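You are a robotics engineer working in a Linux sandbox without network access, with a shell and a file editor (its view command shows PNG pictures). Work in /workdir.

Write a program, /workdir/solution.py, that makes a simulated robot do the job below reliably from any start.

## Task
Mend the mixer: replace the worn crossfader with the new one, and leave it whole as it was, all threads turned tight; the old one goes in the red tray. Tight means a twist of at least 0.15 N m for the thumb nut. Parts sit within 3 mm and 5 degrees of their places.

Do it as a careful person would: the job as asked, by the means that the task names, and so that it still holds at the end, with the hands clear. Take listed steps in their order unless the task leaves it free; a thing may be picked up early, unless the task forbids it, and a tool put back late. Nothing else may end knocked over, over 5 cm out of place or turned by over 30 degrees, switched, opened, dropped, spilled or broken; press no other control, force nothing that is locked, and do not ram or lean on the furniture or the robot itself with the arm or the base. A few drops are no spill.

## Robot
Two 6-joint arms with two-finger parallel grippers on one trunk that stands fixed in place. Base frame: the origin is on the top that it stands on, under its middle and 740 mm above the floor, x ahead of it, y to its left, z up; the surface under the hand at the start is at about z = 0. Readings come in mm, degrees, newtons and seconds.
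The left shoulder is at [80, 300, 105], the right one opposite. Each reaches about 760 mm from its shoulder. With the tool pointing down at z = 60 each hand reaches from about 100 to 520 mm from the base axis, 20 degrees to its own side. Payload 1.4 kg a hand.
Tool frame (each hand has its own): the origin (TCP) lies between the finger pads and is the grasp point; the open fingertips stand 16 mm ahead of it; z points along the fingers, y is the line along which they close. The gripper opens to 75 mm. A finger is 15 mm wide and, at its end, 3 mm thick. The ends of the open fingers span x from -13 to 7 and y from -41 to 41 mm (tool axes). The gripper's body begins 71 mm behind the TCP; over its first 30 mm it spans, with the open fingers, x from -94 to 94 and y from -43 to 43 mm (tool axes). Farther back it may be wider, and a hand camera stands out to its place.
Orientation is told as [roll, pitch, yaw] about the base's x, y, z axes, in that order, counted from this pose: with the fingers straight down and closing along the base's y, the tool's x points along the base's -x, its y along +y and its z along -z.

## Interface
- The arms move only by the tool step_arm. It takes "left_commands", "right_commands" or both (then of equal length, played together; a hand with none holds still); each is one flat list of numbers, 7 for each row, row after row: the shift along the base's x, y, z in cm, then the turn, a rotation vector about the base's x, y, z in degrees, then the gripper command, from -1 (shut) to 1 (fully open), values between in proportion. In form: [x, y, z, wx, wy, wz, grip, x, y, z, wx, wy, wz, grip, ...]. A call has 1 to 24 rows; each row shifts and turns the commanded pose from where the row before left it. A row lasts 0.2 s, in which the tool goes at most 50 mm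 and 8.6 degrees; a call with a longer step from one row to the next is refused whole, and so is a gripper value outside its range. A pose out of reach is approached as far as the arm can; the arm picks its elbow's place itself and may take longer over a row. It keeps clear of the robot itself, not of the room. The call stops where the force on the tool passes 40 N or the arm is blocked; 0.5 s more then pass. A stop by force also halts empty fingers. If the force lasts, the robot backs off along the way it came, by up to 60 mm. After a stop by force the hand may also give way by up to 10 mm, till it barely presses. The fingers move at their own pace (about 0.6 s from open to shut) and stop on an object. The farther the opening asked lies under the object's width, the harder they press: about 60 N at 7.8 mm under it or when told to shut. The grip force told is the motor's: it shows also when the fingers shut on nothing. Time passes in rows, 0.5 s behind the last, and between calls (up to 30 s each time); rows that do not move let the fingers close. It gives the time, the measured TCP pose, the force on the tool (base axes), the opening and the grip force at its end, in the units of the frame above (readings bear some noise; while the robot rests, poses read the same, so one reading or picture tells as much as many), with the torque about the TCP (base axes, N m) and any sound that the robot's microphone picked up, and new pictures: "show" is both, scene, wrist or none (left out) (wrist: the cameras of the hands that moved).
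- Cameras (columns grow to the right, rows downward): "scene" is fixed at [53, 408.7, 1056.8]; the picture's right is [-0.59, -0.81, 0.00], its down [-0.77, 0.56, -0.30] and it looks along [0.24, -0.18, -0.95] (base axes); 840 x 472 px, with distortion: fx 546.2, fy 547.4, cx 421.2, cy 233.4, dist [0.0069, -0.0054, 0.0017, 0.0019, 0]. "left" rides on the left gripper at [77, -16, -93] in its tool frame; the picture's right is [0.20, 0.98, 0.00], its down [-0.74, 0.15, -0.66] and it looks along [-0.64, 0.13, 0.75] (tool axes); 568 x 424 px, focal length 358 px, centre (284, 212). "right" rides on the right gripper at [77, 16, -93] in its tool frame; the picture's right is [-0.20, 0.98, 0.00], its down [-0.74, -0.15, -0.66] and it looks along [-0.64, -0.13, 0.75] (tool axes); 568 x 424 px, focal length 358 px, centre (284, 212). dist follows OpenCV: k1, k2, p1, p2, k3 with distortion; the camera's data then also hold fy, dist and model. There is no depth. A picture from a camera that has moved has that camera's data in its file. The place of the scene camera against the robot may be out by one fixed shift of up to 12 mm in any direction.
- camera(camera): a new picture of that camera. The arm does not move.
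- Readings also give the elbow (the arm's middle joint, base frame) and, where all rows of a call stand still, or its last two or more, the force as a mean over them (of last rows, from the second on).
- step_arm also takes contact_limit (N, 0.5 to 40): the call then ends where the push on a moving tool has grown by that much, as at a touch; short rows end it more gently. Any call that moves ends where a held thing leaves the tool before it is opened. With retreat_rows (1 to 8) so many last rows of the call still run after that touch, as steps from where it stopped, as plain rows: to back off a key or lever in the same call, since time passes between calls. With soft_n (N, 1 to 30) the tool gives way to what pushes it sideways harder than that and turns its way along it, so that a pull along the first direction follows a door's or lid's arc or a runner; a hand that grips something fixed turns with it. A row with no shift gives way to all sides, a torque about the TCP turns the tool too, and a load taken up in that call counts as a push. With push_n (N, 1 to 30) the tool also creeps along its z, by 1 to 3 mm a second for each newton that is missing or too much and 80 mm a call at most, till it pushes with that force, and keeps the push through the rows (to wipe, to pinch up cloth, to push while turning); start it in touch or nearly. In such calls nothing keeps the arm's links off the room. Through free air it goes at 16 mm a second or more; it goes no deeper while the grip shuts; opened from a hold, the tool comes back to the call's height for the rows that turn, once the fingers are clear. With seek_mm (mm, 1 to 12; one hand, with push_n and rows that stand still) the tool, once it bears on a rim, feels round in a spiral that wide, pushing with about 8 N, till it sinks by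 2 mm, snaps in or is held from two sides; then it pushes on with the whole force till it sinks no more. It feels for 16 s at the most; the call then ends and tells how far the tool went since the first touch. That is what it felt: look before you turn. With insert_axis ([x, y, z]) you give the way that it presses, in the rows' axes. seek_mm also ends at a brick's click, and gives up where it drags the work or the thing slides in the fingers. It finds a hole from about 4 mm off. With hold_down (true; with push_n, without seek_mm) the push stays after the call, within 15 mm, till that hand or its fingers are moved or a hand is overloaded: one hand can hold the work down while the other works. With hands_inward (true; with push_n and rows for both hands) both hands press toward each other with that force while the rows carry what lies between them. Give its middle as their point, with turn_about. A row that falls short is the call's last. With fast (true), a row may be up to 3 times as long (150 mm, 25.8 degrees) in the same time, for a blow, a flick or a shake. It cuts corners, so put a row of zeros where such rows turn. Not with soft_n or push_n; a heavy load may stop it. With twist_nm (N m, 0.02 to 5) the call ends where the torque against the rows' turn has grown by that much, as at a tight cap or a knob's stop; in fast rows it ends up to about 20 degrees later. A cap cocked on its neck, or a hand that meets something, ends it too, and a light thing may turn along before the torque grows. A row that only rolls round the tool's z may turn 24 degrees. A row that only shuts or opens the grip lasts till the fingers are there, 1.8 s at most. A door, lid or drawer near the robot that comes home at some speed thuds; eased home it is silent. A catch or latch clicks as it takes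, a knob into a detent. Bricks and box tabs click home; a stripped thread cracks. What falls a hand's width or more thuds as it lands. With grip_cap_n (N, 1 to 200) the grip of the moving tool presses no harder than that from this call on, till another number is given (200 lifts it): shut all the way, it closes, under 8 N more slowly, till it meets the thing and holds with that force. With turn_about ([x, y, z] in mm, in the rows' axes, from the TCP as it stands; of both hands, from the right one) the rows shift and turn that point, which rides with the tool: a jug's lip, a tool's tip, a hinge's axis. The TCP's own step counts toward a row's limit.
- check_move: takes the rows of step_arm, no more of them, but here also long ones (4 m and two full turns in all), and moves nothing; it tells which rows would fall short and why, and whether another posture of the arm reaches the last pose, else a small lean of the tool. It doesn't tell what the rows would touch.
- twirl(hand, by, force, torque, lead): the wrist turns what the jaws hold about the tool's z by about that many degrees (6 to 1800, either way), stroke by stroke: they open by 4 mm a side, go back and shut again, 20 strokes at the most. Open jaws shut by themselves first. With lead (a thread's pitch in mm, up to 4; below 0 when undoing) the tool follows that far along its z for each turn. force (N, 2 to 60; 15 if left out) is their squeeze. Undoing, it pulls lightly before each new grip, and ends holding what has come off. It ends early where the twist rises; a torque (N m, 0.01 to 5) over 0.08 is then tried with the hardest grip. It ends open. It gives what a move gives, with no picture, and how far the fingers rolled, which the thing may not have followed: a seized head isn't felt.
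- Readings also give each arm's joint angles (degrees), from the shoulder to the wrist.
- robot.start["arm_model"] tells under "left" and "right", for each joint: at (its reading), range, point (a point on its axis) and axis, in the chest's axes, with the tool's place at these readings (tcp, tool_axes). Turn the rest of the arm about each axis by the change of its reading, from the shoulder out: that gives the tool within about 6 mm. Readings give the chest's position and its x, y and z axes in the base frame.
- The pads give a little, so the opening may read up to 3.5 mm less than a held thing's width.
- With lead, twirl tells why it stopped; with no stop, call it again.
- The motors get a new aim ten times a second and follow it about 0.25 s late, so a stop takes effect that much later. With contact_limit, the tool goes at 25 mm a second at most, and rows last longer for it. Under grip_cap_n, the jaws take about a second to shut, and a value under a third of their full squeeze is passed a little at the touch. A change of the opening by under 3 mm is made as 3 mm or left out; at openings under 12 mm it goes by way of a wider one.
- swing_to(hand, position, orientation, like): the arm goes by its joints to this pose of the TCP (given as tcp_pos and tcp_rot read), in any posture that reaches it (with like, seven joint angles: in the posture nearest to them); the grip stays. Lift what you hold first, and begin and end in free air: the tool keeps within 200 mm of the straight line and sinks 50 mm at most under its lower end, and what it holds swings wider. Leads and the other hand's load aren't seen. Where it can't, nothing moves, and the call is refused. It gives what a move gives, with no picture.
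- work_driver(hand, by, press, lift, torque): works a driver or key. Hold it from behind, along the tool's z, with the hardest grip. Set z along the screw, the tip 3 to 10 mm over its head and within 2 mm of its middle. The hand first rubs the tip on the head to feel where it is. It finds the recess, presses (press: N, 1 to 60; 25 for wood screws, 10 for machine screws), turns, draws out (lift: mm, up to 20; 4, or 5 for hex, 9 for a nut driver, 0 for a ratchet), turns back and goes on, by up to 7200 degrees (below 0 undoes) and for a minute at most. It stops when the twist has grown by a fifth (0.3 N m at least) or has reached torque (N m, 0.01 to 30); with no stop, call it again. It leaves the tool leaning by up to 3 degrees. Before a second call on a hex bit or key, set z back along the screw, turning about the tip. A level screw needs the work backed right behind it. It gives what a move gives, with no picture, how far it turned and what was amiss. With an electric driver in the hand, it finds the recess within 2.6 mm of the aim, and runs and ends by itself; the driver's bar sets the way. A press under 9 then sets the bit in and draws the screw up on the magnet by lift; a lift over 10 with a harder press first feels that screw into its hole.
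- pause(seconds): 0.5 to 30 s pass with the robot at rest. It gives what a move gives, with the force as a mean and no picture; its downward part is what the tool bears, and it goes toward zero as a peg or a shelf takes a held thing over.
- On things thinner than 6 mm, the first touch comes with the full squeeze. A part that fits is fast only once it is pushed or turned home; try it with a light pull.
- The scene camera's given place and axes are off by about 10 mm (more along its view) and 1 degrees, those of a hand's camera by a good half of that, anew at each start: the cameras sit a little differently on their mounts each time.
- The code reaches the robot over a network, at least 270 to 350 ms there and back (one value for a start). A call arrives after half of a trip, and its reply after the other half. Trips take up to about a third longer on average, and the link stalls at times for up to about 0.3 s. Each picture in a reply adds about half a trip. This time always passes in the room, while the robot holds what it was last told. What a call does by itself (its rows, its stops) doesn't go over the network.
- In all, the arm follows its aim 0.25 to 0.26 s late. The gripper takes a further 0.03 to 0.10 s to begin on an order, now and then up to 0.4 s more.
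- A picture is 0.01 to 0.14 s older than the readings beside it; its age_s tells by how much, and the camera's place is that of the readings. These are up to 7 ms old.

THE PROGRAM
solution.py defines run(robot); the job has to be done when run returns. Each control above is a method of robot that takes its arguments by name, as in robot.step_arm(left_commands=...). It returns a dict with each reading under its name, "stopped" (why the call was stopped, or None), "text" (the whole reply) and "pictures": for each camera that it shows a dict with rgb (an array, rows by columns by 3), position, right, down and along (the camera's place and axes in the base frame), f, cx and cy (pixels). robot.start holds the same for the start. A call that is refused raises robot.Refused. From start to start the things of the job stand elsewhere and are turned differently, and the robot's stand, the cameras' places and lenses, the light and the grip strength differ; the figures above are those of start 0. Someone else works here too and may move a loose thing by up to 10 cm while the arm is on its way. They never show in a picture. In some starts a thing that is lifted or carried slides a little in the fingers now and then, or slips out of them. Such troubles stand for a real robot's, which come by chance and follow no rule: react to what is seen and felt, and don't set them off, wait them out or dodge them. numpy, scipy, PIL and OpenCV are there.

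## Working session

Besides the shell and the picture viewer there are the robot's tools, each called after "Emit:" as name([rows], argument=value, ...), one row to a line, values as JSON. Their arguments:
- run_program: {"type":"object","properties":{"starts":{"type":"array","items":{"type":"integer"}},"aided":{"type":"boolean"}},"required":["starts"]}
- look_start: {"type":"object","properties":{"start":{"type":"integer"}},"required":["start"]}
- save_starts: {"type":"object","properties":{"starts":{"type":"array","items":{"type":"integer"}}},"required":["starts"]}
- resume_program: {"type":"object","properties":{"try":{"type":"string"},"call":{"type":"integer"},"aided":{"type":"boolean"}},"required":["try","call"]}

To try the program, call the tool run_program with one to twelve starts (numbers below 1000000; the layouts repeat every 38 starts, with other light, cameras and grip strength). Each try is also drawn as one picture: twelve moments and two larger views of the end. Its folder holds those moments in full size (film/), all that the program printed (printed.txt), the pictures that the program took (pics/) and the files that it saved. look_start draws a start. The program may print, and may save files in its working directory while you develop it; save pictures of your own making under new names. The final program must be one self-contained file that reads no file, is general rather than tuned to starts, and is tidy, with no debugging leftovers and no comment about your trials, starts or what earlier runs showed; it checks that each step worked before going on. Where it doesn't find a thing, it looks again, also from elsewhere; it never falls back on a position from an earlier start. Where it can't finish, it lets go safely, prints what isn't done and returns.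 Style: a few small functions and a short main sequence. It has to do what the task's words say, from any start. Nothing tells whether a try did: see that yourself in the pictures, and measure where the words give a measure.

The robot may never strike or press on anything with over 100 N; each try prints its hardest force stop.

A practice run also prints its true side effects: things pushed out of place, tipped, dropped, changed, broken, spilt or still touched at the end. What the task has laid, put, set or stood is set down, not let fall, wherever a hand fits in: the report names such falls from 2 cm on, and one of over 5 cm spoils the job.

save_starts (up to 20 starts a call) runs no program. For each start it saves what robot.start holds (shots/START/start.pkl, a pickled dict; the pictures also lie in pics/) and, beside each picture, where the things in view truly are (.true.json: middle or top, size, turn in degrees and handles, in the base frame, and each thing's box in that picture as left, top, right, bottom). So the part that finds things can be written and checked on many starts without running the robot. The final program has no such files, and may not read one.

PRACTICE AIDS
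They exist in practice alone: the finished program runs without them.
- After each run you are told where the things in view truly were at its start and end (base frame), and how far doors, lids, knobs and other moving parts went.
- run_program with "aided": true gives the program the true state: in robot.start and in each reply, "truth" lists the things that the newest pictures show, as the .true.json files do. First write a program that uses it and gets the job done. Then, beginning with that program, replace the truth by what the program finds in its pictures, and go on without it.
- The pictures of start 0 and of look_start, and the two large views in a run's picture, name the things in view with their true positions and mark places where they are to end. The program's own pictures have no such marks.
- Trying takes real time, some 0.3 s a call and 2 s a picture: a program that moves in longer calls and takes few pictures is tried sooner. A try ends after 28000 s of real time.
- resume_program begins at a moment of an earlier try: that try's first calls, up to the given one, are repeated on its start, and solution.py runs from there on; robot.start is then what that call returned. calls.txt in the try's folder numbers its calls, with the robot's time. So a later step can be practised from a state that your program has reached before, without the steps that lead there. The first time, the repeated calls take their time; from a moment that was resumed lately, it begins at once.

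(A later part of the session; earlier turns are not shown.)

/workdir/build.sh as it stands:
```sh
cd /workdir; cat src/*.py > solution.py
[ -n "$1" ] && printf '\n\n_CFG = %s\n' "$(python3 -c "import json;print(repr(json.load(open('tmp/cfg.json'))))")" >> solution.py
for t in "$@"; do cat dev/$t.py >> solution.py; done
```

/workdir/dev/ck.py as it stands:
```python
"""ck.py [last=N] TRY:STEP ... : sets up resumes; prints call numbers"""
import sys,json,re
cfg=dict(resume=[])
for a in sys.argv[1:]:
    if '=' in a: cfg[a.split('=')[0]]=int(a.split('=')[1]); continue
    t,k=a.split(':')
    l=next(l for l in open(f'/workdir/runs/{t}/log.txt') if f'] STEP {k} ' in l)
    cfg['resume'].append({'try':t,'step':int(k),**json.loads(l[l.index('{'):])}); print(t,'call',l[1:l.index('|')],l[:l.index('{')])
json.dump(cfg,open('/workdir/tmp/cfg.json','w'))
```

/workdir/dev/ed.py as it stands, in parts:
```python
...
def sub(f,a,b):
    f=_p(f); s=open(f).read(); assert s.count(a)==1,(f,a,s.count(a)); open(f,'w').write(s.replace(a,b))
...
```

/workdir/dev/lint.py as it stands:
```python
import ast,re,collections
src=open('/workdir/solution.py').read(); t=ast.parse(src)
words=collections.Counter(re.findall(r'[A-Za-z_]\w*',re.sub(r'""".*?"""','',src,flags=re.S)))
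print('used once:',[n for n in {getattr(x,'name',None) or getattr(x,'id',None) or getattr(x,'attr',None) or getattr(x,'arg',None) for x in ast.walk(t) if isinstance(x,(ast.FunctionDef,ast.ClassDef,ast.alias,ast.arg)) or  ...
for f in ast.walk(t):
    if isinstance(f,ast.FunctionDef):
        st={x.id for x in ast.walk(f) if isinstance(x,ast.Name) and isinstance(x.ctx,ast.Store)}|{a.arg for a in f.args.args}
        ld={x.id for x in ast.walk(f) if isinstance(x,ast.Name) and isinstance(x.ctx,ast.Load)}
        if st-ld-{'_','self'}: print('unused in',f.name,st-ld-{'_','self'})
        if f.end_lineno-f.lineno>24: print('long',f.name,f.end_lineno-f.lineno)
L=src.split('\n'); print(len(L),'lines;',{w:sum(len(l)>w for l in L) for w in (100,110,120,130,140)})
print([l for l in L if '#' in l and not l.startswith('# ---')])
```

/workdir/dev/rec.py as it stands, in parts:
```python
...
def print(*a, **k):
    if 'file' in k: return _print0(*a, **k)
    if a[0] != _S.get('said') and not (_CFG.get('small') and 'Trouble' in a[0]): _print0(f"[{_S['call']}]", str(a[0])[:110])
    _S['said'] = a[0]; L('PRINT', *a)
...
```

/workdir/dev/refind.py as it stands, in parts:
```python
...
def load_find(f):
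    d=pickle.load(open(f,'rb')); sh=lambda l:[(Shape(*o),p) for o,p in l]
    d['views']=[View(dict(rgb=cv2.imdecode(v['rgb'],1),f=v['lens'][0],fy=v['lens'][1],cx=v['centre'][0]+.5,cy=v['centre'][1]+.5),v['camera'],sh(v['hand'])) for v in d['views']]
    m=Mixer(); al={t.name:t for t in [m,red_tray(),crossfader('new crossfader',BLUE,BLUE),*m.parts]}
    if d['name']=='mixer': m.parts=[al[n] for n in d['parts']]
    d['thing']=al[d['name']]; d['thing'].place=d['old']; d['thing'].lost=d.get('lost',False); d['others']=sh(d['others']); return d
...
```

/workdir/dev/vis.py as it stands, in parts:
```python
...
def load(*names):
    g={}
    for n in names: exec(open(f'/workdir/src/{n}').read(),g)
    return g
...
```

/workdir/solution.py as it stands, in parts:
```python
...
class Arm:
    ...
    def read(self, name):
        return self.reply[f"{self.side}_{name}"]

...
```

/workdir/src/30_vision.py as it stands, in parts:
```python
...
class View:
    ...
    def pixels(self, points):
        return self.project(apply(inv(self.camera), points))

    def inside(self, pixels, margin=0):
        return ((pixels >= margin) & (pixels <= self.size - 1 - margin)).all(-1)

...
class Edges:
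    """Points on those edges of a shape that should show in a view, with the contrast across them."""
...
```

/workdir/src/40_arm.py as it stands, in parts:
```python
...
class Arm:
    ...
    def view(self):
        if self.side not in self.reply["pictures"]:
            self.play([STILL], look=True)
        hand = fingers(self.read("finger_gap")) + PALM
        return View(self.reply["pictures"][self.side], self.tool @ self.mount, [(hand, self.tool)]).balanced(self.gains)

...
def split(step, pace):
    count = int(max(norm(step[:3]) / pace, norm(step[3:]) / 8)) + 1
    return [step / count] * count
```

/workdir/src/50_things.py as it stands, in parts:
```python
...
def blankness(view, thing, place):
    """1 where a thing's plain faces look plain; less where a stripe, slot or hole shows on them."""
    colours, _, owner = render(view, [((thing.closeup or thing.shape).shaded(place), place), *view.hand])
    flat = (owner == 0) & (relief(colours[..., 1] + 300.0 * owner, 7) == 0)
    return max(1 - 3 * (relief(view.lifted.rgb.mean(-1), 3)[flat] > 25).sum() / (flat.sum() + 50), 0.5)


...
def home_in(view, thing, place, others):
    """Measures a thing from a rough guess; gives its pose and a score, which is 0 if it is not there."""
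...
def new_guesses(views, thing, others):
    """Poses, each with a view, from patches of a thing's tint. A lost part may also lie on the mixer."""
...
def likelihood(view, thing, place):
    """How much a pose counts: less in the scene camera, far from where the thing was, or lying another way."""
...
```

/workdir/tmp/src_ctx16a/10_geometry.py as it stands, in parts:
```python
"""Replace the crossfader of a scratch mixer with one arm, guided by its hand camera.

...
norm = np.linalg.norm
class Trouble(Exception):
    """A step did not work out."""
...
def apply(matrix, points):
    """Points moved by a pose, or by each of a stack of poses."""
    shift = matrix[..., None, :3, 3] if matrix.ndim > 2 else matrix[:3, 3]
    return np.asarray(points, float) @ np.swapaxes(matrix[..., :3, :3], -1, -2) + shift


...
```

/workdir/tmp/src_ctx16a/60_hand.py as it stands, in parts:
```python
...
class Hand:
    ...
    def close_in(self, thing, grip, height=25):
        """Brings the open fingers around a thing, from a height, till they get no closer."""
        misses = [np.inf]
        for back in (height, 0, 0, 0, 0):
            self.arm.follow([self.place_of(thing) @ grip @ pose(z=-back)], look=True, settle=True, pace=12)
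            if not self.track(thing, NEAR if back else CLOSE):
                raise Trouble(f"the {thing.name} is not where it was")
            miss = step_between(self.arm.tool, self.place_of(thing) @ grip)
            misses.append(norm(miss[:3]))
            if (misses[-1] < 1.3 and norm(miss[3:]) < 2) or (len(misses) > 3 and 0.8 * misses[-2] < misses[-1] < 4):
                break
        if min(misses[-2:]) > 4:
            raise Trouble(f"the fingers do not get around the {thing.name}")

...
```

```bash
cd /workdir; cat src/80_main*; cat dev/regress.py; cat dev/refind.py; cat dev/off.py
```

```text
# ---------------------------------------------------------------- the job

def discover(robot, arms, views, thing):
    """Finds a thing in the views so far, or else in more of them."""
    for swings in ((), (60, 20, 0), (100, -20, 0)):
        if swings:
            views += [view for arm in arms for view in arm.scan(swings)] + [scene_view(robot)]
        thing.place = find(views, thing)
        if thing.place is not None:
            return thing
    raise Trouble(f"the {thing.name} is not to be seen")


def scene_view(robot):
    view = View(robot.camera(camera="scene")["pictures"]["scene"])
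    return view.balanced(colour_gains([view]))


def survey(robot):
    """Looks round with all cameras; gives the hand that is to work, the tray and the new crossfader."""
    arms, views = [Arm(robot, "left"), Arm(robot, "right")], [scene_view(robot)]
    for arm in arms:
        own = [arm.view(), *arm.scan((0, 80, 40))]
        arm.calibrate(own)
        views += own
    views.append(scene_view(robot))
    mixer = discover(robot, arms, views, Mixer())
    plate = apply(mixer.place, (0, -90, 0))
    arm, idle = sorted(arms, key=lambda arm: arm.bearing(plate)[1])
    views += idle.scan([0]) + arm.scan(range(155, -120, -20))
    views.append(scene_view(robot))
    tray = discover(robot, arms, views, red_tray())
    fader = discover(robot, arms, views, crossfader("new crossfader", BLUE, BLUE))
    things = [mixer, tray, fader]
    hand, helper = (Hand(a, Bench(views, things, robot_parts(a, b)), mixer) for a, b in ((arm, idle), (idle, arm)))
    hand.helper, helper.helper = helper, hand
    swing, radius = arm.bearing(plate)
    hand.travel(arm.lookout(swing, np.clip(radius - 90, 120, 290)))
    hand.locate(mixer)
    return hand, tray, fader


def in_tray(part, tray):
    corners = apply(part.place, part.points) * (1, 1, 0) + (0, 0, tray.middle[2])
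    return not (part.lost or part.askew) and tray.distance(corners).max() < 0


def scrap(hand, fader, tray):
    """Pulls the worn crossfader out and sets it down along the middle of the tray."""
    places = np.array([pose(x, 0, 4, yaw=yaw) for x in (-15, 0, 15) for yaw in range(0, 360, 15)])
    bonus = 10 * np.abs(places[:, 0, 0]) - 0.3 * np.abs(places[:, 0, 3])
    if fader in hand.mixer.parts:
        pull_out(hand, fader, Site(places, bonus, tray))
    elif not in_tray(fader, tray):
        site = Site(places @ fader.rest, bonus, tray)
        hand.pick_up(fader, site)
        hand.set_down(site)
    if not in_tray(fader, tray):
        raise Trouble(f"the {fader.name} is not in the tray")


def steps_of_job(mixer, tray, new_fader):
    return [(stand_up, new_fader),
            *((pull_off, part) for part in mixer.caps),
            *((unscrew, part) for part in mixer.nuts),
            (lift_off, mixer.plate),
            (scrap, mixer.fader, tray),
            (press_on, new_fader),
            (lay_on, mixer.plate),
            *((screw_on, part) for part in mixer.nuts),
            *((press_on, part) for part in mixer.caps)]


def describe(step, part, *_):
    return f"{step.__name__.replace('_', ' ')} the {part.name}"


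def works(action, *arguments):
    """Runs an action, and tells what went wrong if it did not work."""
    try:
        action(*arguments)
    except Trouble as trouble:
        print(f"Trouble: {trouble}.")
        return False
    return True


def attempt(hand, step, part, *more):
    """Tries a step a few times, with the hands freed after each try that fails."""
    for count in range(12):
        if works(step, hand, part, *more):
            return True
        part.lost |= count > 0 and part.small and part in hand.bench.things
        worker = max(hand, hand.helper, key=lambda one: one.arm.reply["time"])
        worker.distrust(part)
        if not any(works(worker.recover, part) for _ in range(3)):
            return False
    return False


def run(robot):
    try:
        hand, tray, new_fader = survey(robot)
    except Trouble as trouble:
        return print(f"Nothing is done: {trouble}.")
    steps = steps_of_job(hand.mixer, tray, new_fader)
    while steps and attempt(hand, *steps[0]):
        steps.pop(0)
    works(hand.rest)
    works(hand.helper.rest)
    print(f"Not done: {', '.join(describe(*step) for step in steps)}." if steps else "The mixer is mended.")
"""regress.py GLOB [name] : re-runs recorded finds, lists those that differ"""
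import sys; sys.path.insert(0,'/workdir/dev')
from refind import *
from collections import defaultdict
cv2.setNumThreads(1)
sc=defaultdict(list); t0=time.time()
for f in sorted(sum((glob.glob(f'/workdir/runs/{g}/finds/*{sys.argv[2] if len(sys.argv)>2 else ""}*') for g in sys.argv[1].split(',')),[])):
    d=load_find(f); r=explain(d,0); o=d['result']; th=d['thing']; s=max([t[0] for t in d['trials']],default=0)
    mid=lambda p:apply(p,(0,0,th.size[2]/2))
    fm=lambda p:None if p is None else f"{mid(p).round()} {heading(p):.0f} up{p[2,2]:.1f}"
    if r is not None: sc[th.name.split()[-1] if 'red' not in th.name else th.name].append((s,len(d['trials'])))
    if (r is None)!=(o is None) or (r is not None and (norm((mid(r)-mid(o))[:2])>(12 if d['old'] is None else 5) or abs(r[2,2]-o[2,2])>.2)):
        p=r if r is not None else o
        tr=min(((t['centre'],t['yaw']) for t in d['truth'] if 'centre' in t and t['name'].split()[-1]==th.name.split()[-1]),key=lambda c:norm(np.array(c[0][:2])-p[:2,3]),default=None)
        print(f[14:-4].replace('/finds/',':'),'was',fm(o),'now',fm(r),'s%.2f'%s,tr,flush=True)
for k,v in sc.items(): v=np.array(v); print(k,len(v),np.percentile(v[:,0],[0,5,25,50]),'trials',v[:,1].mean().round())
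print('%.0f s'%(time.time()-t0))
import sys; sys.path.insert(0,'/workdir/dev')
from off import *
def load_find(f):
    d=pickle.load(open(f,'rb')); sh=lambda l:[(Shape(*o),p) for o,p in l]
    d['views']=[View(dict(rgb=cv2.imdecode(v['rgb'],1),f=v['lens'][0],fy=v['lens'][1],cx=v['centre'][0]+.5,cy=v['centre'][1]+.5),v['camera'],sh(v['hand'])) for v in d['views']]
    m=Mixer(); al={t.name:t for t in [m,red_tray(),crossfader('new crossfader',BLUE,BLUE),*m.parts]}
    if d['name']=='mixer': m.parts=[al[n] for n in d['parts']]
    d['thing']=al[d['name']]; d['thing'].place=d['old']; d['thing'].lost=d.get('lost',False); d['others']=sh(d['others']); return d
_h0=G['home_in']
def explain(d,top=5):
    out=[]
    def m(view,thing,guess,others):
        p,s=_h0(view,thing,guess,others)
        out.append((s,f"  v{d['views'].index(view)} {guess[:3,3].round()} {heading(guess):.0f} -> {p[:3,3].round()} {heading(p):.0f} up{p[2,2]:.2f} s{s:.2f}")); return p,s
    G['home_in']=m; r=find(d['views'],d['thing'],d['others'],lambda p: 0 if all(norm((p[:3,3]-q)[:2])>25 for q in d.get('taken',())) else 9); G['home_in']=_h0
    d['trials']=out
    if top: print(len(out),'trials\n'+'\n'.join(o[1] for o in sorted(out,key=lambda o:-o[0])[:top]))
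    return r
if __name__=='__main__':
    ims=[]
    for a in sys.argv[1:]:
        t,c=a.split(':')
        for f in glob.glob(f'/workdir/runs/{t}/finds/{int(c):04d}*'):
            d=load_find(f); print(f,'old',None if d['old'] is None else (d['old'][:3,3],round(heading(d['old'])))); r=explain(d)
            v=d['views'][-1]; im=np.clip(255*(v.rgb/255)**.7,0,255).astype(np.uint8)
            if r is not None:
                for u in v.pixels(apply(r,Edges(v,d['thing'].closeup or d['thing'].shape,r,v.hand,30).points)): cv2.circle(im,tuple(u.round().astype(int).tolist()),1,(255,255,0),-1)
            ims.append(cv2.resize(np.hstack([im,np.array(TINTS)[v.tints.argmax(0)].astype(np.uint8)]),(852,318),interpolation=cv2.INTER_AREA))
    cv2.imwrite('/workdir/tmp/o.png',np.vstack(ims)[...,::-1])
import pickle, glob, os, sys, time
import numpy as np, cv2
G={}
for f in sorted(glob.glob('/workdir/src/*.py')): exec(compile(open(f).read(),f,'exec'),G)
globals().update({k:v for k,v in G.items() if not k.startswith('__')})
np.set_printoptions(suppress=True,linewidth=200,precision=2)
STARTS=[0,1,8,12,19,21,22,24,25,31,32,37]
class Fake:
    Refused=KeyError
    def __init__(s,start): s.start=start
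    def check_move(s,**k): return dict(text='')
def survey_log(s): return pickle.load(open(f'/workdir/runs/018_start{s}/log.pkl','rb'))
def truths(log):
    th={}
    for r in log: th.update({t['name']:t for t in r['truth']})
    return th
def survey_views(s):
    log=survey_log(s); views=[View(log[0]['pictures']['scene'])]; arms={}
    for side in ('left','right'):
        a=arms[side]=Arm(Fake(log[0]),side); vs=[]
        for r in log:
            if side in r['pictures']: a.reply=r; vs.append(a.view())
        a.calibrate(vs[:4]); views+=vs
    return log,arms,views
```

```bash
cd /workdir; cat > tmp/q_tray.py <<'E'
import sys,json,glob,re; sys.path.insert(0,'/workdir/dev')
from off import *
def tr(s):
    out={}
    for f in glob.glob(f'/workdir/shots/{s%38}/pics/*.true.json'):
        j=json.load(open(f)); j=j if isinstance(j,list) else j.get('things',[])
        for t in j: out[t['name']]=t
    return out
rows=[]
for r in sorted(glob.glob('/workdir/runs/04[1-9]_*')):
    s=int(r.split('start')[1])
    try: d=pickle.load(open(r+'/ck00.pkl','rb'))
    except Exception as e: continue
    t=tr(s).get('red tray')
    if not t: continue
    p=d['places'][1]; e=p[:2,3]-t['centre'][:2]; a=(np.degrees(np.arctan2(p[1,0],p[0,0]))-t['yaw']+90)%180-90
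    rows.append((r[14:],s%38,norm(e).round(),round(a)))
print(len(rows)); print([r for r in rows if r[2]>18 or abs(r[3])>10]); print(np.percentile([r[2] for r in rows],[50,90,95]))
E
python3 tmp/q_tray.py; python3 dev/refind.py 049_start370:23 2>&1 | head -30; sed -n '/^def home_in/,$p' src/50_things.py | head -150
```

```text
62
[('041_start101', 25, np.float64(22.0), 0), ('041_start105', 29, np.float64(43.0), -1), ('041_start108', 32, np.float64(23.0), -2), ('042_start10', 10, np.float64(20.0), -1), ('042_start32', 32, np.float64(24.0), 3), ('042_start67', 29, np.float64(77.0), -84), ('042_start8', 8, np.float64(38.0), 4), ('046_start209', 19, np.float64(30.0), 7), ('046_start222', 32, np.float64(22.0), -2), ('047_start222', 32, np.float64(21.0), -2), ('047_start274', 8, np.float64(70.0), -87), ('047_start290', 24, np.float64(42.0), -1), ('048_start317', 13, np.float64(20.0), -3), ('049_start353', 11, np.float64(29.0), 5), ('049_start356', 14, np.float64(25.0), -4), ('049_start370', 28, np.float64(41.0), 86), ('049_start375', 33, np.float64(22.0), -4)]
[12.   29.9  41.95]
/workdir/runs/049_start370/finds/0023_new-crossfader.pkl old None
40 trials
  v20 [231. 219.  10.] 24 -> [233. 217.   5.] 22 up0.00 s0.81
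  v2 [244. 212.  10.] 24 -> [242. 211.   9.] 23 up-0.00 s0.73
  v18 [251. 205.  10.] 24 -> [248. 205.  11.] 23 up-0.00 s0.73
  v14 [243. 166.  10.] 18 -> [248. 169.   9.] 24 up0.00 s0.73
  v19 [243. 215.  10.] 24 -> [241. 212.   8.] 23 up-0.00 s0.72
/workdir/runs/049_start370/finds/0023_red-tray.pkl old None
30 trials
  v1 [353. 419.   0.] 114 -> [349. 410.  -1.] 116 up1.00 s0.85
  v1 [341. 389.  -0.] 24 -> [341. 384.  -3.] 26 up1.00 s0.84
  v4 [352. 352.  -0.] 24 -> [342. 354.  10.] 26 up1.00 s0.80
  v17 [354. 358.   0.] 30 -> [343. 356.  11.] 27 up1.00 s0.80
  v2 [343. 372.  -0.] 24 -> [331. 371.  13.] 25 up1.00 s0.79
def home_in(view, thing, place, others):
    """Measures a thing from a rough guess; gives its pose and a score, which is 0 if it is not there."""
    doubt, least = (20, 15, 15, 7) if thing.lost else (20, 7, 1.5, 7), 0.5 if thing.lost and not thing.small else 0.3
    stages = [(view.coarse, 14, 0.1), (view.coarse, 6, 0.2)] if thing.size.max() > 100 else []
    for image, search, needed in stages + [(view, 24, 0.15), (view, 8, least)]:
        place, score = measure(image, thing, place, doubt, [] if thing.lost else others, search)
        if score < needed:
            return place, 0
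    return place, score


def old_guesses(views, thing):
    """Poses, each with a view, for a thing that is where it was or has just tipped over."""
    spot = pose(z=thing.level) @ thing.levelled @ inv(thing.rest)
    tipped = [spot @ pose(yaw=flip) @ rest
              for rest in thing.likely_rests for flip in flips(thing, rest) if flip or rest is not thing.rest]
    return [(place, view) for view in views for place in [thing.place, *tipped]]


def new_guesses(views, thing, others):
    """Poses, each with a view, from patches of a thing's tint. A lost part may also lie on the mixer."""
    middles, radius, found = [(250, 0, 0)], 600, []
    if thing.place is not None:
        middles = [np.r_[thing.middle[:2], level] for level in ((0, 60) if thing.lost else [thing.level])]
        radius = 450 if thing.lost else 130 + thing.size.max() / 2
    for view in views:
        votes = view.votes(thing.tint, others, beside=not thing.lost)
        for middle in middles:
            found += [(score, place, view) for score, place in sightings(view, votes, thing, middle, radius)]
    yield from (entry[1:] for entry in sorted(found, key=lambda entry: -entry[0])[:60 if thing.lost else 40])


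def likelihood(view, thing, place):
    """How much a pose counts: less in the scene camera, far from where the thing was, or lying another way."""
    weight = (1 if view.hand else 0.6) * (blankness(view, thing, place) if len(thing.rests) > 1 else 1)
    if thing.place is None:
        return weight
    near = thing.lost or norm((place - thing.place)[:2, 3]) < 25 + thing.size.max()
    habit = 0.02 if not thing.small else 0.1 if thing.lost else 0.18
    return weight * (1 if near else 0.6) * (1 - habit * (1 - place[:3, 2] @ thing.place[:3, 2]))


def find(views, thing, others=(), needed=lambda place: 0):
    """The pose at which a thing is most surely seen in these views, with the score needed there; or None."""
    others, best = list(others), (0, None)
    for guesses in ([] if thing.place is None else old_guesses(views, thing), new_guesses(views, thing, others)):
        for guess, view in guesses:
            place, score = home_in(view, thing, guess, others)
            if score > best[0] and thing.small and (thing.lost or norm((place - thing.place)[:2, 3]) > 30):
                score *= isolation(view, thing, place, others)
            if score > best[0] and score > needed(place):
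                best = max(best, (score * likelihood(view, thing, place), place), key=lambda trial: trial[0])
        if best[0] > (0.42 if thing.small else 0.55):
            break
    return best[1]
```

```bash
cd /workdir; ls runs/*/finds/*red-tray* | wc -l; cat > tmp/q_tray2.py <<'E'
import sys,json,glob,re; sys.path.insert(0,'/workdir/dev')
from refind import *
cv2.setNumThreads(1)
def tr(s):
    out={}
    for f in glob.glob(f'/workdir/shots/{s%38}/pics/*.true.json'):
        j=json.load(open(f)); j=j if isinstance(j,list) else j.get('things',[])
        for t in j: out[t['name']]=t
    return out
res=[]
fs=sorted(glob.glob(f'/workdir/runs/04[1-9]_*/finds/00[0-4]*_{sys.argv[1]}.pkl'))
for f in fs[int(sys.argv[2])::2]:
    s=int(f.split('start')[1].split('/')[0]); d=load_find(f)
    if d['old'] is not None: continue
    t=tr(s).get({'mixer':'scratch mixer'}.get(d['name'],d['name']))
    if not t: continue
    th=d['thing']; trials=[]
    for g,v in new_guesses(d['views'],th,d['others']):
        p,sc=home_in(v,th,g,d['others'])
        if sc>0: trials.append(dict(p=p,s=sc,l=likelihood(v,th,p),ins=v.inside(v.pixels(apply(p,th.points))).mean(),hand=bool(v.hand),dist=norm(v.camera[:3,3]-p[:3,3]),cam=v.camera,v=d['views'].index(v),
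            n=len(Edges(v,th.shape,p,v.hand,30).points)))
    res.append((f,t,trials))
pickle.dump(res,open(f'/workdir/tmp/trials_{sys.argv[1]}_{sys.argv[2]}.pkl','wb'))
E
time (python3 tmp/q_tray2.py red-tray 0 & python3 tmp/q_tray2.py red-tray 1; wait)
```

```text
127
real	1m17.320s
user	2m29.341s
sys	0m0.670s
```

```bash
cd /workdir; cat > tmp/q_tray3.py <<'E'
import sys,pickle; sys.path.insert(0,'/workdir/dev')
from off import *
res=sum((pickle.load(open(f'/workdir/tmp/trials_red-tray_{k}.pkl','rb')) for k in (0,1)),[])
def err(t,p):
    a=(np.degrees(np.arctan2(p[1,0],p[0,0]))-t['yaw']+90)%180-90
    return norm(apply(p,(0,0,13))[:2]-t['centre'][:2]),abs(a)
def ev(name,key,show=False):
    e=[]
    for f,t,tr in res:
        if not tr: continue
        b=max(tr,key=key); e.append(err(t,b['p']))
        if show and (e[-1][0]>22 or e[-1][1]>10): print('  ',f[14:26],np.round(e[-1]),{k:np.round(b[k],2) for k in ('s','ins','hand','dist','n','v')}, 'best poss',min(err(t,x['p'])[0] for x in tr).round())
    e=np.array(e); print(name,len(e),np.percentile(e[:,0],[50,75,90,100]).round(),'turned',(e[:,1]>15).sum())
ev('now',lambda x:x['s']*x['l'],True)
for w in (.2,.3,.5): ev(f'ins{w}',lambda x:x['s']*x['l']*(1-w+w*x['ins']),w==.3)
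for w in (.3,.5): ev(f'ins{w}+dist',lambda x:x['s']*x['l']*(1-w+w*x['ins'])*np.interp(x['dist'],(300,700),(1,.8)) if x['hand'] else x['s']*.6,True)
E
python3 tmp/q_tray3.py
```

```text
Traceback (most recent call last):
  File "/workdir/tmp/q_tray3.py", line 14, in <module>
    ev('now',lambda x:x['s']*x['l'],True)
    ~~^^^^^^^^^^^^^^^^^^^^^^^^^^^^^^^^^^^
  File "/workdir/tmp/q_tray3.py", line 12, in ev
    if show and (e[-1][0]>22 or e[-1][1]>10): print('  ',f[14:26],np.round(e[-1]),{k:np.round(b[k],2) for k in ('s','ins','hand','dist','n','v')}, 'best poss',min(err(t,x['p'])[0] for x in tr).round())
                                                                                     ~~~~~~~~^^^^^^^^
numpy._core._exceptions._UFuncOutputCastingError: Cannot cast ufunc 'multiply' output from dtype('float64') to dtype('bool') with casting rule 'same_kind'
```

```bash
cd /workdir; sed -i 's/np.round(b\[k\],2)/round(float(b[k]),2)/' tmp/q_tray3.py; python3 tmp/q_tray3.py
```

```text
   041_start101 [23.  0.] {'s': 0.88, 'ins': 1.0, 'hand': 0.0, 'dist': 1338.08, 'n': 71.0, 'v': 16.0} best poss 22.0
   041_start105 [42.  1.] {'s': 0.67, 'ins': 1.0, 'hand': 1.0, 'dist': 495.42, 'n': 72.0, 'v': 2.0} best poss 8.0
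   041_start108 [22.  2.] {'s': 0.74, 'ins': 1.0, 'hand': 1.0, 'dist': 530.27, 'n': 81.0, 'v': 4.0} best poss 8.0
   042_start67/ [77. 84.] {'s': 0.72, 'ins': 0.66, 'hand': 1.0, 'dist': 525.92, 'n': 40.0, 'v': 4.0} best poss 8.0
   049_start370 [41. 86.] {'s': 0.85, 'ins': 0.47, 'hand': 1.0, 'dist': 244.62, 'n': 72.0, 'v': 1.0} best poss 2.0
   047_start274 [70. 87.] {'s': 0.73, 'ins': 0.46, 'hand': 1.0, 'dist': 350.12, 'n': 88.0, 'v': 12.0} best poss 7.0
   047_start290 [42.  1.] {'s': 0.82, 'ins': 1.0, 'hand': 1.0, 'dist': 380.1, 'n': 70.0, 'v': 15.0} best poss 12.0
   049_start353 [29.  5.] {'s': 0.84, 'ins': 0.6, 'hand': 1.0, 'dist': 515.67, 'n': 63.0, 'v': 17.0} best poss 13.0
   049_start356 [24.  4.] {'s': 0.88, 'ins': 1.0, 'hand': 1.0, 'dist': 469.21, 'n': 51.0, 'v': 18.0} best poss 9.0
now 44 [12. 20. 37. 77.] turned 3
ins0.2 44 [11. 16. 24. 77.] turned 1
   041_start101 [23.  0.] {'s': 0.88, 'ins': 1.0, 'hand': 0.0, 'dist': 1338.08, 'n': 71.0, 'v': 16.0} best poss 22.0
   041_start105 [42.  1.] {'s': 0.67, 'ins': 1.0, 'hand': 1.0, 'dist': 495.42, 'n': 72.0, 'v': 2.0} best poss 8.0
   041_start108 [22.  2.] {'s': 0.74, 'ins': 1.0, 'hand': 1.0, 'dist': 530.27, 'n': 81.0, 'v': 4.0} best poss 8.0
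   042_start67/ [77. 84.] {'s': 0.72, 'ins': 0.66, 'hand': 1.0, 'dist': 525.92, 'n': 40.0, 'v': 4.0} best poss 8.0
   047_start290 [42.  1.] {'s': 0.82, 'ins': 1.0, 'hand': 1.0, 'dist': 380.1, 'n': 70.0, 'v': 15.0} best poss 12.0
   049_start353 [28.  3.] {'s': 0.8, 'ins': 1.0, 'hand': 1.0, 'dist': 504.26, 'n': 58.0, 'v': 2.0} best poss 13.0
   049_start356 [24.  4.] {'s': 0.88, 'ins': 1.0, 'hand': 1.0, 'dist': 469.21, 'n': 51.0, 'v': 18.0} best poss 9.0
ins0.3 44 [11. 16. 24. 77.] turned 1
ins0.5 44 [12. 16. 24. 73.] turned 1
   041_start101 [23.  0.] {'s': 0.88, 'ins': 1.0, 'hand': 0.0, 'dist': 1338.08, 'n': 71.0, 'v': 16.0} best poss 22.0
   041_start108 [22.  2.] {'s': 0.74, 'ins': 1.0, 'hand': 1.0, 'dist': 530.27, 'n': 81.0, 'v': 4.0} best poss 8.0
   047_start290 [42.  1.] {'s': 0.82, 'ins': 1.0, 'hand': 1.0, 'dist': 380.1, 'n': 70.0, 'v': 15.0} best poss 12.0
   049_start356 [24.  4.] {'s': 0.88, 'ins': 1.0, 'hand': 1.0, 'dist': 469.21, 'n': 51.0, 'v': 18.0} best poss 9.0
ins0.3+dist 44 [ 9. 14. 22. 42.] turned 0
   041_start101 [23.  0.] {'s': 0.88, 'ins': 1.0, 'hand': 0.0, 'dist': 1338.08, 'n': 71.0, 'v': 16.0} best poss 22.0
   041_start108 [22.  2.] {'s': 0.74, 'ins': 1.0, 'hand': 1.0, 'dist': 530.27, 'n': 81.0, 'v': 4.0} best poss 8.0
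   047_start290 [42.  1.] {'s': 0.82, 'ins': 1.0, 'hand': 1.0, 'dist': 380.1, 'n': 70.0, 'v': 15.0} best poss 12.0
   049_start356 [24.  4.] {'s': 0.88, 'ins': 1.0, 'hand': 1.0, 'dist': 469.21, 'n': 51.0, 'v': 18.0} best poss 9.0
ins0.5+dist 44 [ 9. 14. 22. 42.] turned 0
```

```bash
cd /workdir; time (python3 tmp/q_tray2.py new-crossfader 0 & python3 tmp/q_tray2.py new-crossfader 1; wait; python3 tmp/q_tray2.py mixer 0 & python3 tmp/q_tray2.py mixer 1; wait); cat > tmp/q_tray3.py <<'E'
import sys,pickle; sys.path.insert(0,'/workdir/dev')
from off import *
for nm,z in (('red-tray',13),('new-crossfader',19),('mixer',38)):
  res=sum((pickle.load(open(f'/workdir/tmp/trials_{nm}_{k}.pkl','rb')) for k in (0,1)),[])
  def err(t,p):
    m=360 if nm=='mixer' else 180
    a=(np.degrees(np.arctan2(p[1,0],p[0,0]))-t['yaw']+m/2)%m-m/2
    return norm(apply(p,(0,0,z))[:2]-t['centre'][:2]),abs(a)
  def ev(name,key,show=False):
    e=[]
    for f,t,tr in res:
        if not tr: continue
        b=max(tr,key=key); e.append(err(t,b['p']))
        if show and (e[-1][0]>28 or e[-1][1]>10): print('  ',f[14:26],np.round(e[-1]),{k:round(float(b[k]),2) for k in ('s','ins','hand','dist','n','v')}, 'best poss',min(err(t,x['p'])[0] for x in tr).round())
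    e=np.array(e); print(nm,name,len(e),np.percentile(e[:,0],[50,75,90,100]).round(),'turned',(e[:,1]>15).sum())
  ev('now',lambda x:x['s']*x['l'],nm!='red-tray')
  for w in (.3,): ev(f'ins{w}+dist',lambda x:x['s']*x['l']*(1-w+w*x['ins'])*np.interp(x['dist'],(300,700),(1,.8)),True)
  for w in (.3,): ev(f'ins{w}+dist b',lambda x:x['s']*x['l']*(1-w+w*x['ins'])*np.interp(x['dist'],(200,700),(1,.7)),True)
E
python3 tmp/q_tray3.py
```

```text
Still running in the background as job /tmp/bash_jobs.1000/08bcf93fc15a (pid 7824).
```

```bash
cat /tmp/bash_jobs.1000/08bcf93fc15a/stdout | cut -c1-170
```

```text
red-tray now 44 [12. 20. 37. 77.] turned 3
   047_start290 [42.  1.] {'s': 0.82, 'ins': 1.0, 'hand': 1.0, 'dist': 380.1, 'n': 70.0, 'v': 15.0} best poss 12.0
red-tray ins0.3+dist 44 [ 9. 14. 22. 42.] turned 0
   047_start290 [42.  1.] {'s': 0.82, 'ins': 1.0, 'hand': 1.0, 'dist': 380.1, 'n': 70.0, 'v': 15.0} best poss 12.0
red-tray ins0.3+dist b 44 [ 9. 14. 22. 42.] turned 0
   041_start107 [39.  3.] {'s': 0.47, 'ins': 1.0, 'hand': 0.0, 'dist': 1704.96, 'n': 60.0, 'v': 16.0} best poss 39.0
   049_start345 [33.  2.] {'s': 0.53, 'ins': 0.75, 'hand': 1.0, 'dist': 247.46, 'n': 183.0, 'v': 22.0} best poss 5.0
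new-crossfader now 34 [13. 22. 25. 39.] turned 0
   041_start107 [39.  3.] {'s': 0.47, 'ins': 1.0, 'hand': 0.0, 'dist': 1704.96, 'n': 60.0, 'v': 16.0} best poss 39.0
new-crossfader ins0.3+dist 34 [13. 22. 24. 39.] turned 0
   041_start107 [39.  3.] {'s': 0.47, 'ins': 1.0, 'hand': 0.0, 'dist': 1704.96, 'n': 60.0, 'v': 16.0} best poss 39.0
new-crossfader ins0.3+dist b 34 [14. 22. 24. 39.] turned 0
   049_start375 [32.  1.] {'s': 0.71, 'ins': 1.0, 'hand': 0.0, 'dist': 1154.21, 'n': 758.0, 'v': 9.0} best poss 32.0
mixer now 53 [ 8. 13. 15. 32.] turned 0
   049_start375 [32.  1.] {'s': 0.71, 'ins': 1.0, 'hand': 0.0, 'dist': 1154.21, 'n': 758.0, 'v': 9.0} best poss 32.0
mixer ins0.3+dist 53 [10. 13. 18. 32.] turned 0
   049_start375 [32.  1.] {'s': 0.71, 'ins': 1.0, 'hand': 0.0, 'dist': 1154.21, 'n': 758.0, 'v': 9.0} best poss 32.0
mixer ins0.3+dist b 53 [ 9. 13. 16. 32.] turned 0
```

```bash
cd /workdir; cp -r src tmp/src_ctx17a; cat dev/ed.py; cat > tmp/ed86.py <<'E'
import sys; sys.path.insert(0,'/workdir/dev')
from ed import *
sub('50_things','''    """How much a pose counts: less in the scene camera, far from where the thing was, or lying another way."""
    weight = (1 if view.hand else 0.6) * (blankness(view, thing, place) if len(thing.rests) > 1 else 1)
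    if thing.place is None:
        return weight
''','''    """How much a pose counts: less in the scene camera, far from where the thing was, or lying another way.

    A first sighting counts most where the thing shows whole and from near by.
    """
    weight = (1 if view.hand else 0.6) * (blankness(view, thing, place) if len(thing.rests) > 1 else 1)
    if thing.place is None:
        shown = view.inside(view.pixels(apply(place, thing.points))).mean()
        nearness = np.interp(norm((view.camera - place)[:3, 3]), (300, 700), (1, 0.8)) if view.hand else 1
        return weight * (0.7 + 0.3 * shown) * nearness
''')
sub('60_hand','''            misses.append(norm(miss[:3]))
''','''            misses.append(norm(miss[:3]))
            if misses[-1] > back + 14:
                raise Trouble(f"the hand is held up on its way to the {thing.name}")
''')
E
python3 tmp/ed86.py; python3 dev/lint.py; grep -n "close_in" src/*
```

```text
def _p(f): return '/workdir/'+(f if '/' in f else f'src/{f}.py')
def sub(f,a,b):
    f=_p(f); s=open(f).read(); assert s.count(a)==1,(f,a,s.count(a)); open(f,'w').write(s.replace(a,b))
def between(f,a,b,new):
    f=_p(f); s=open(f).read(); i=s.index(a); j=s.index(b,i) if b else len(s); open(f,'w').write(s[:i]+new+s[j:])
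used once: ['pickle', 'numpy', 'json', 'os', 'traceback', '__add__', '__getattr__']
long render 26
unused in patch {'rest'}
2158 lines; {100: 221, 110: 106, 120: 23, 130: 21, 140: 17}
[]
src/60_hand.py:383:    def close_in(self, thing, grip, height=25):
src/60_hand.py:421:        self.close_in(thing, grip.pose, 8 if thing.small else 25)
src/70_job.py:72:    hand.close_in(part, grip.pose)
src/70_job.py:97:    hand.close_in(nut, grip.pose)
src/70_job.py:101:    hand.close_in(nut, far, 15)
```

```bash
cd /workdir; rm -rf runs/04[0-6]_*/pics runs/04[0-6]_*/fits runs/03*/pics runs/03*/fits; python3 dev/ck.py cap=4800; cat tmp/cfg.json; sh build.sh rec; python3 -c "import ast;ast.parse(open('solution.py').read())"
```

```text
{"resume": [], "cap": 4800}
```

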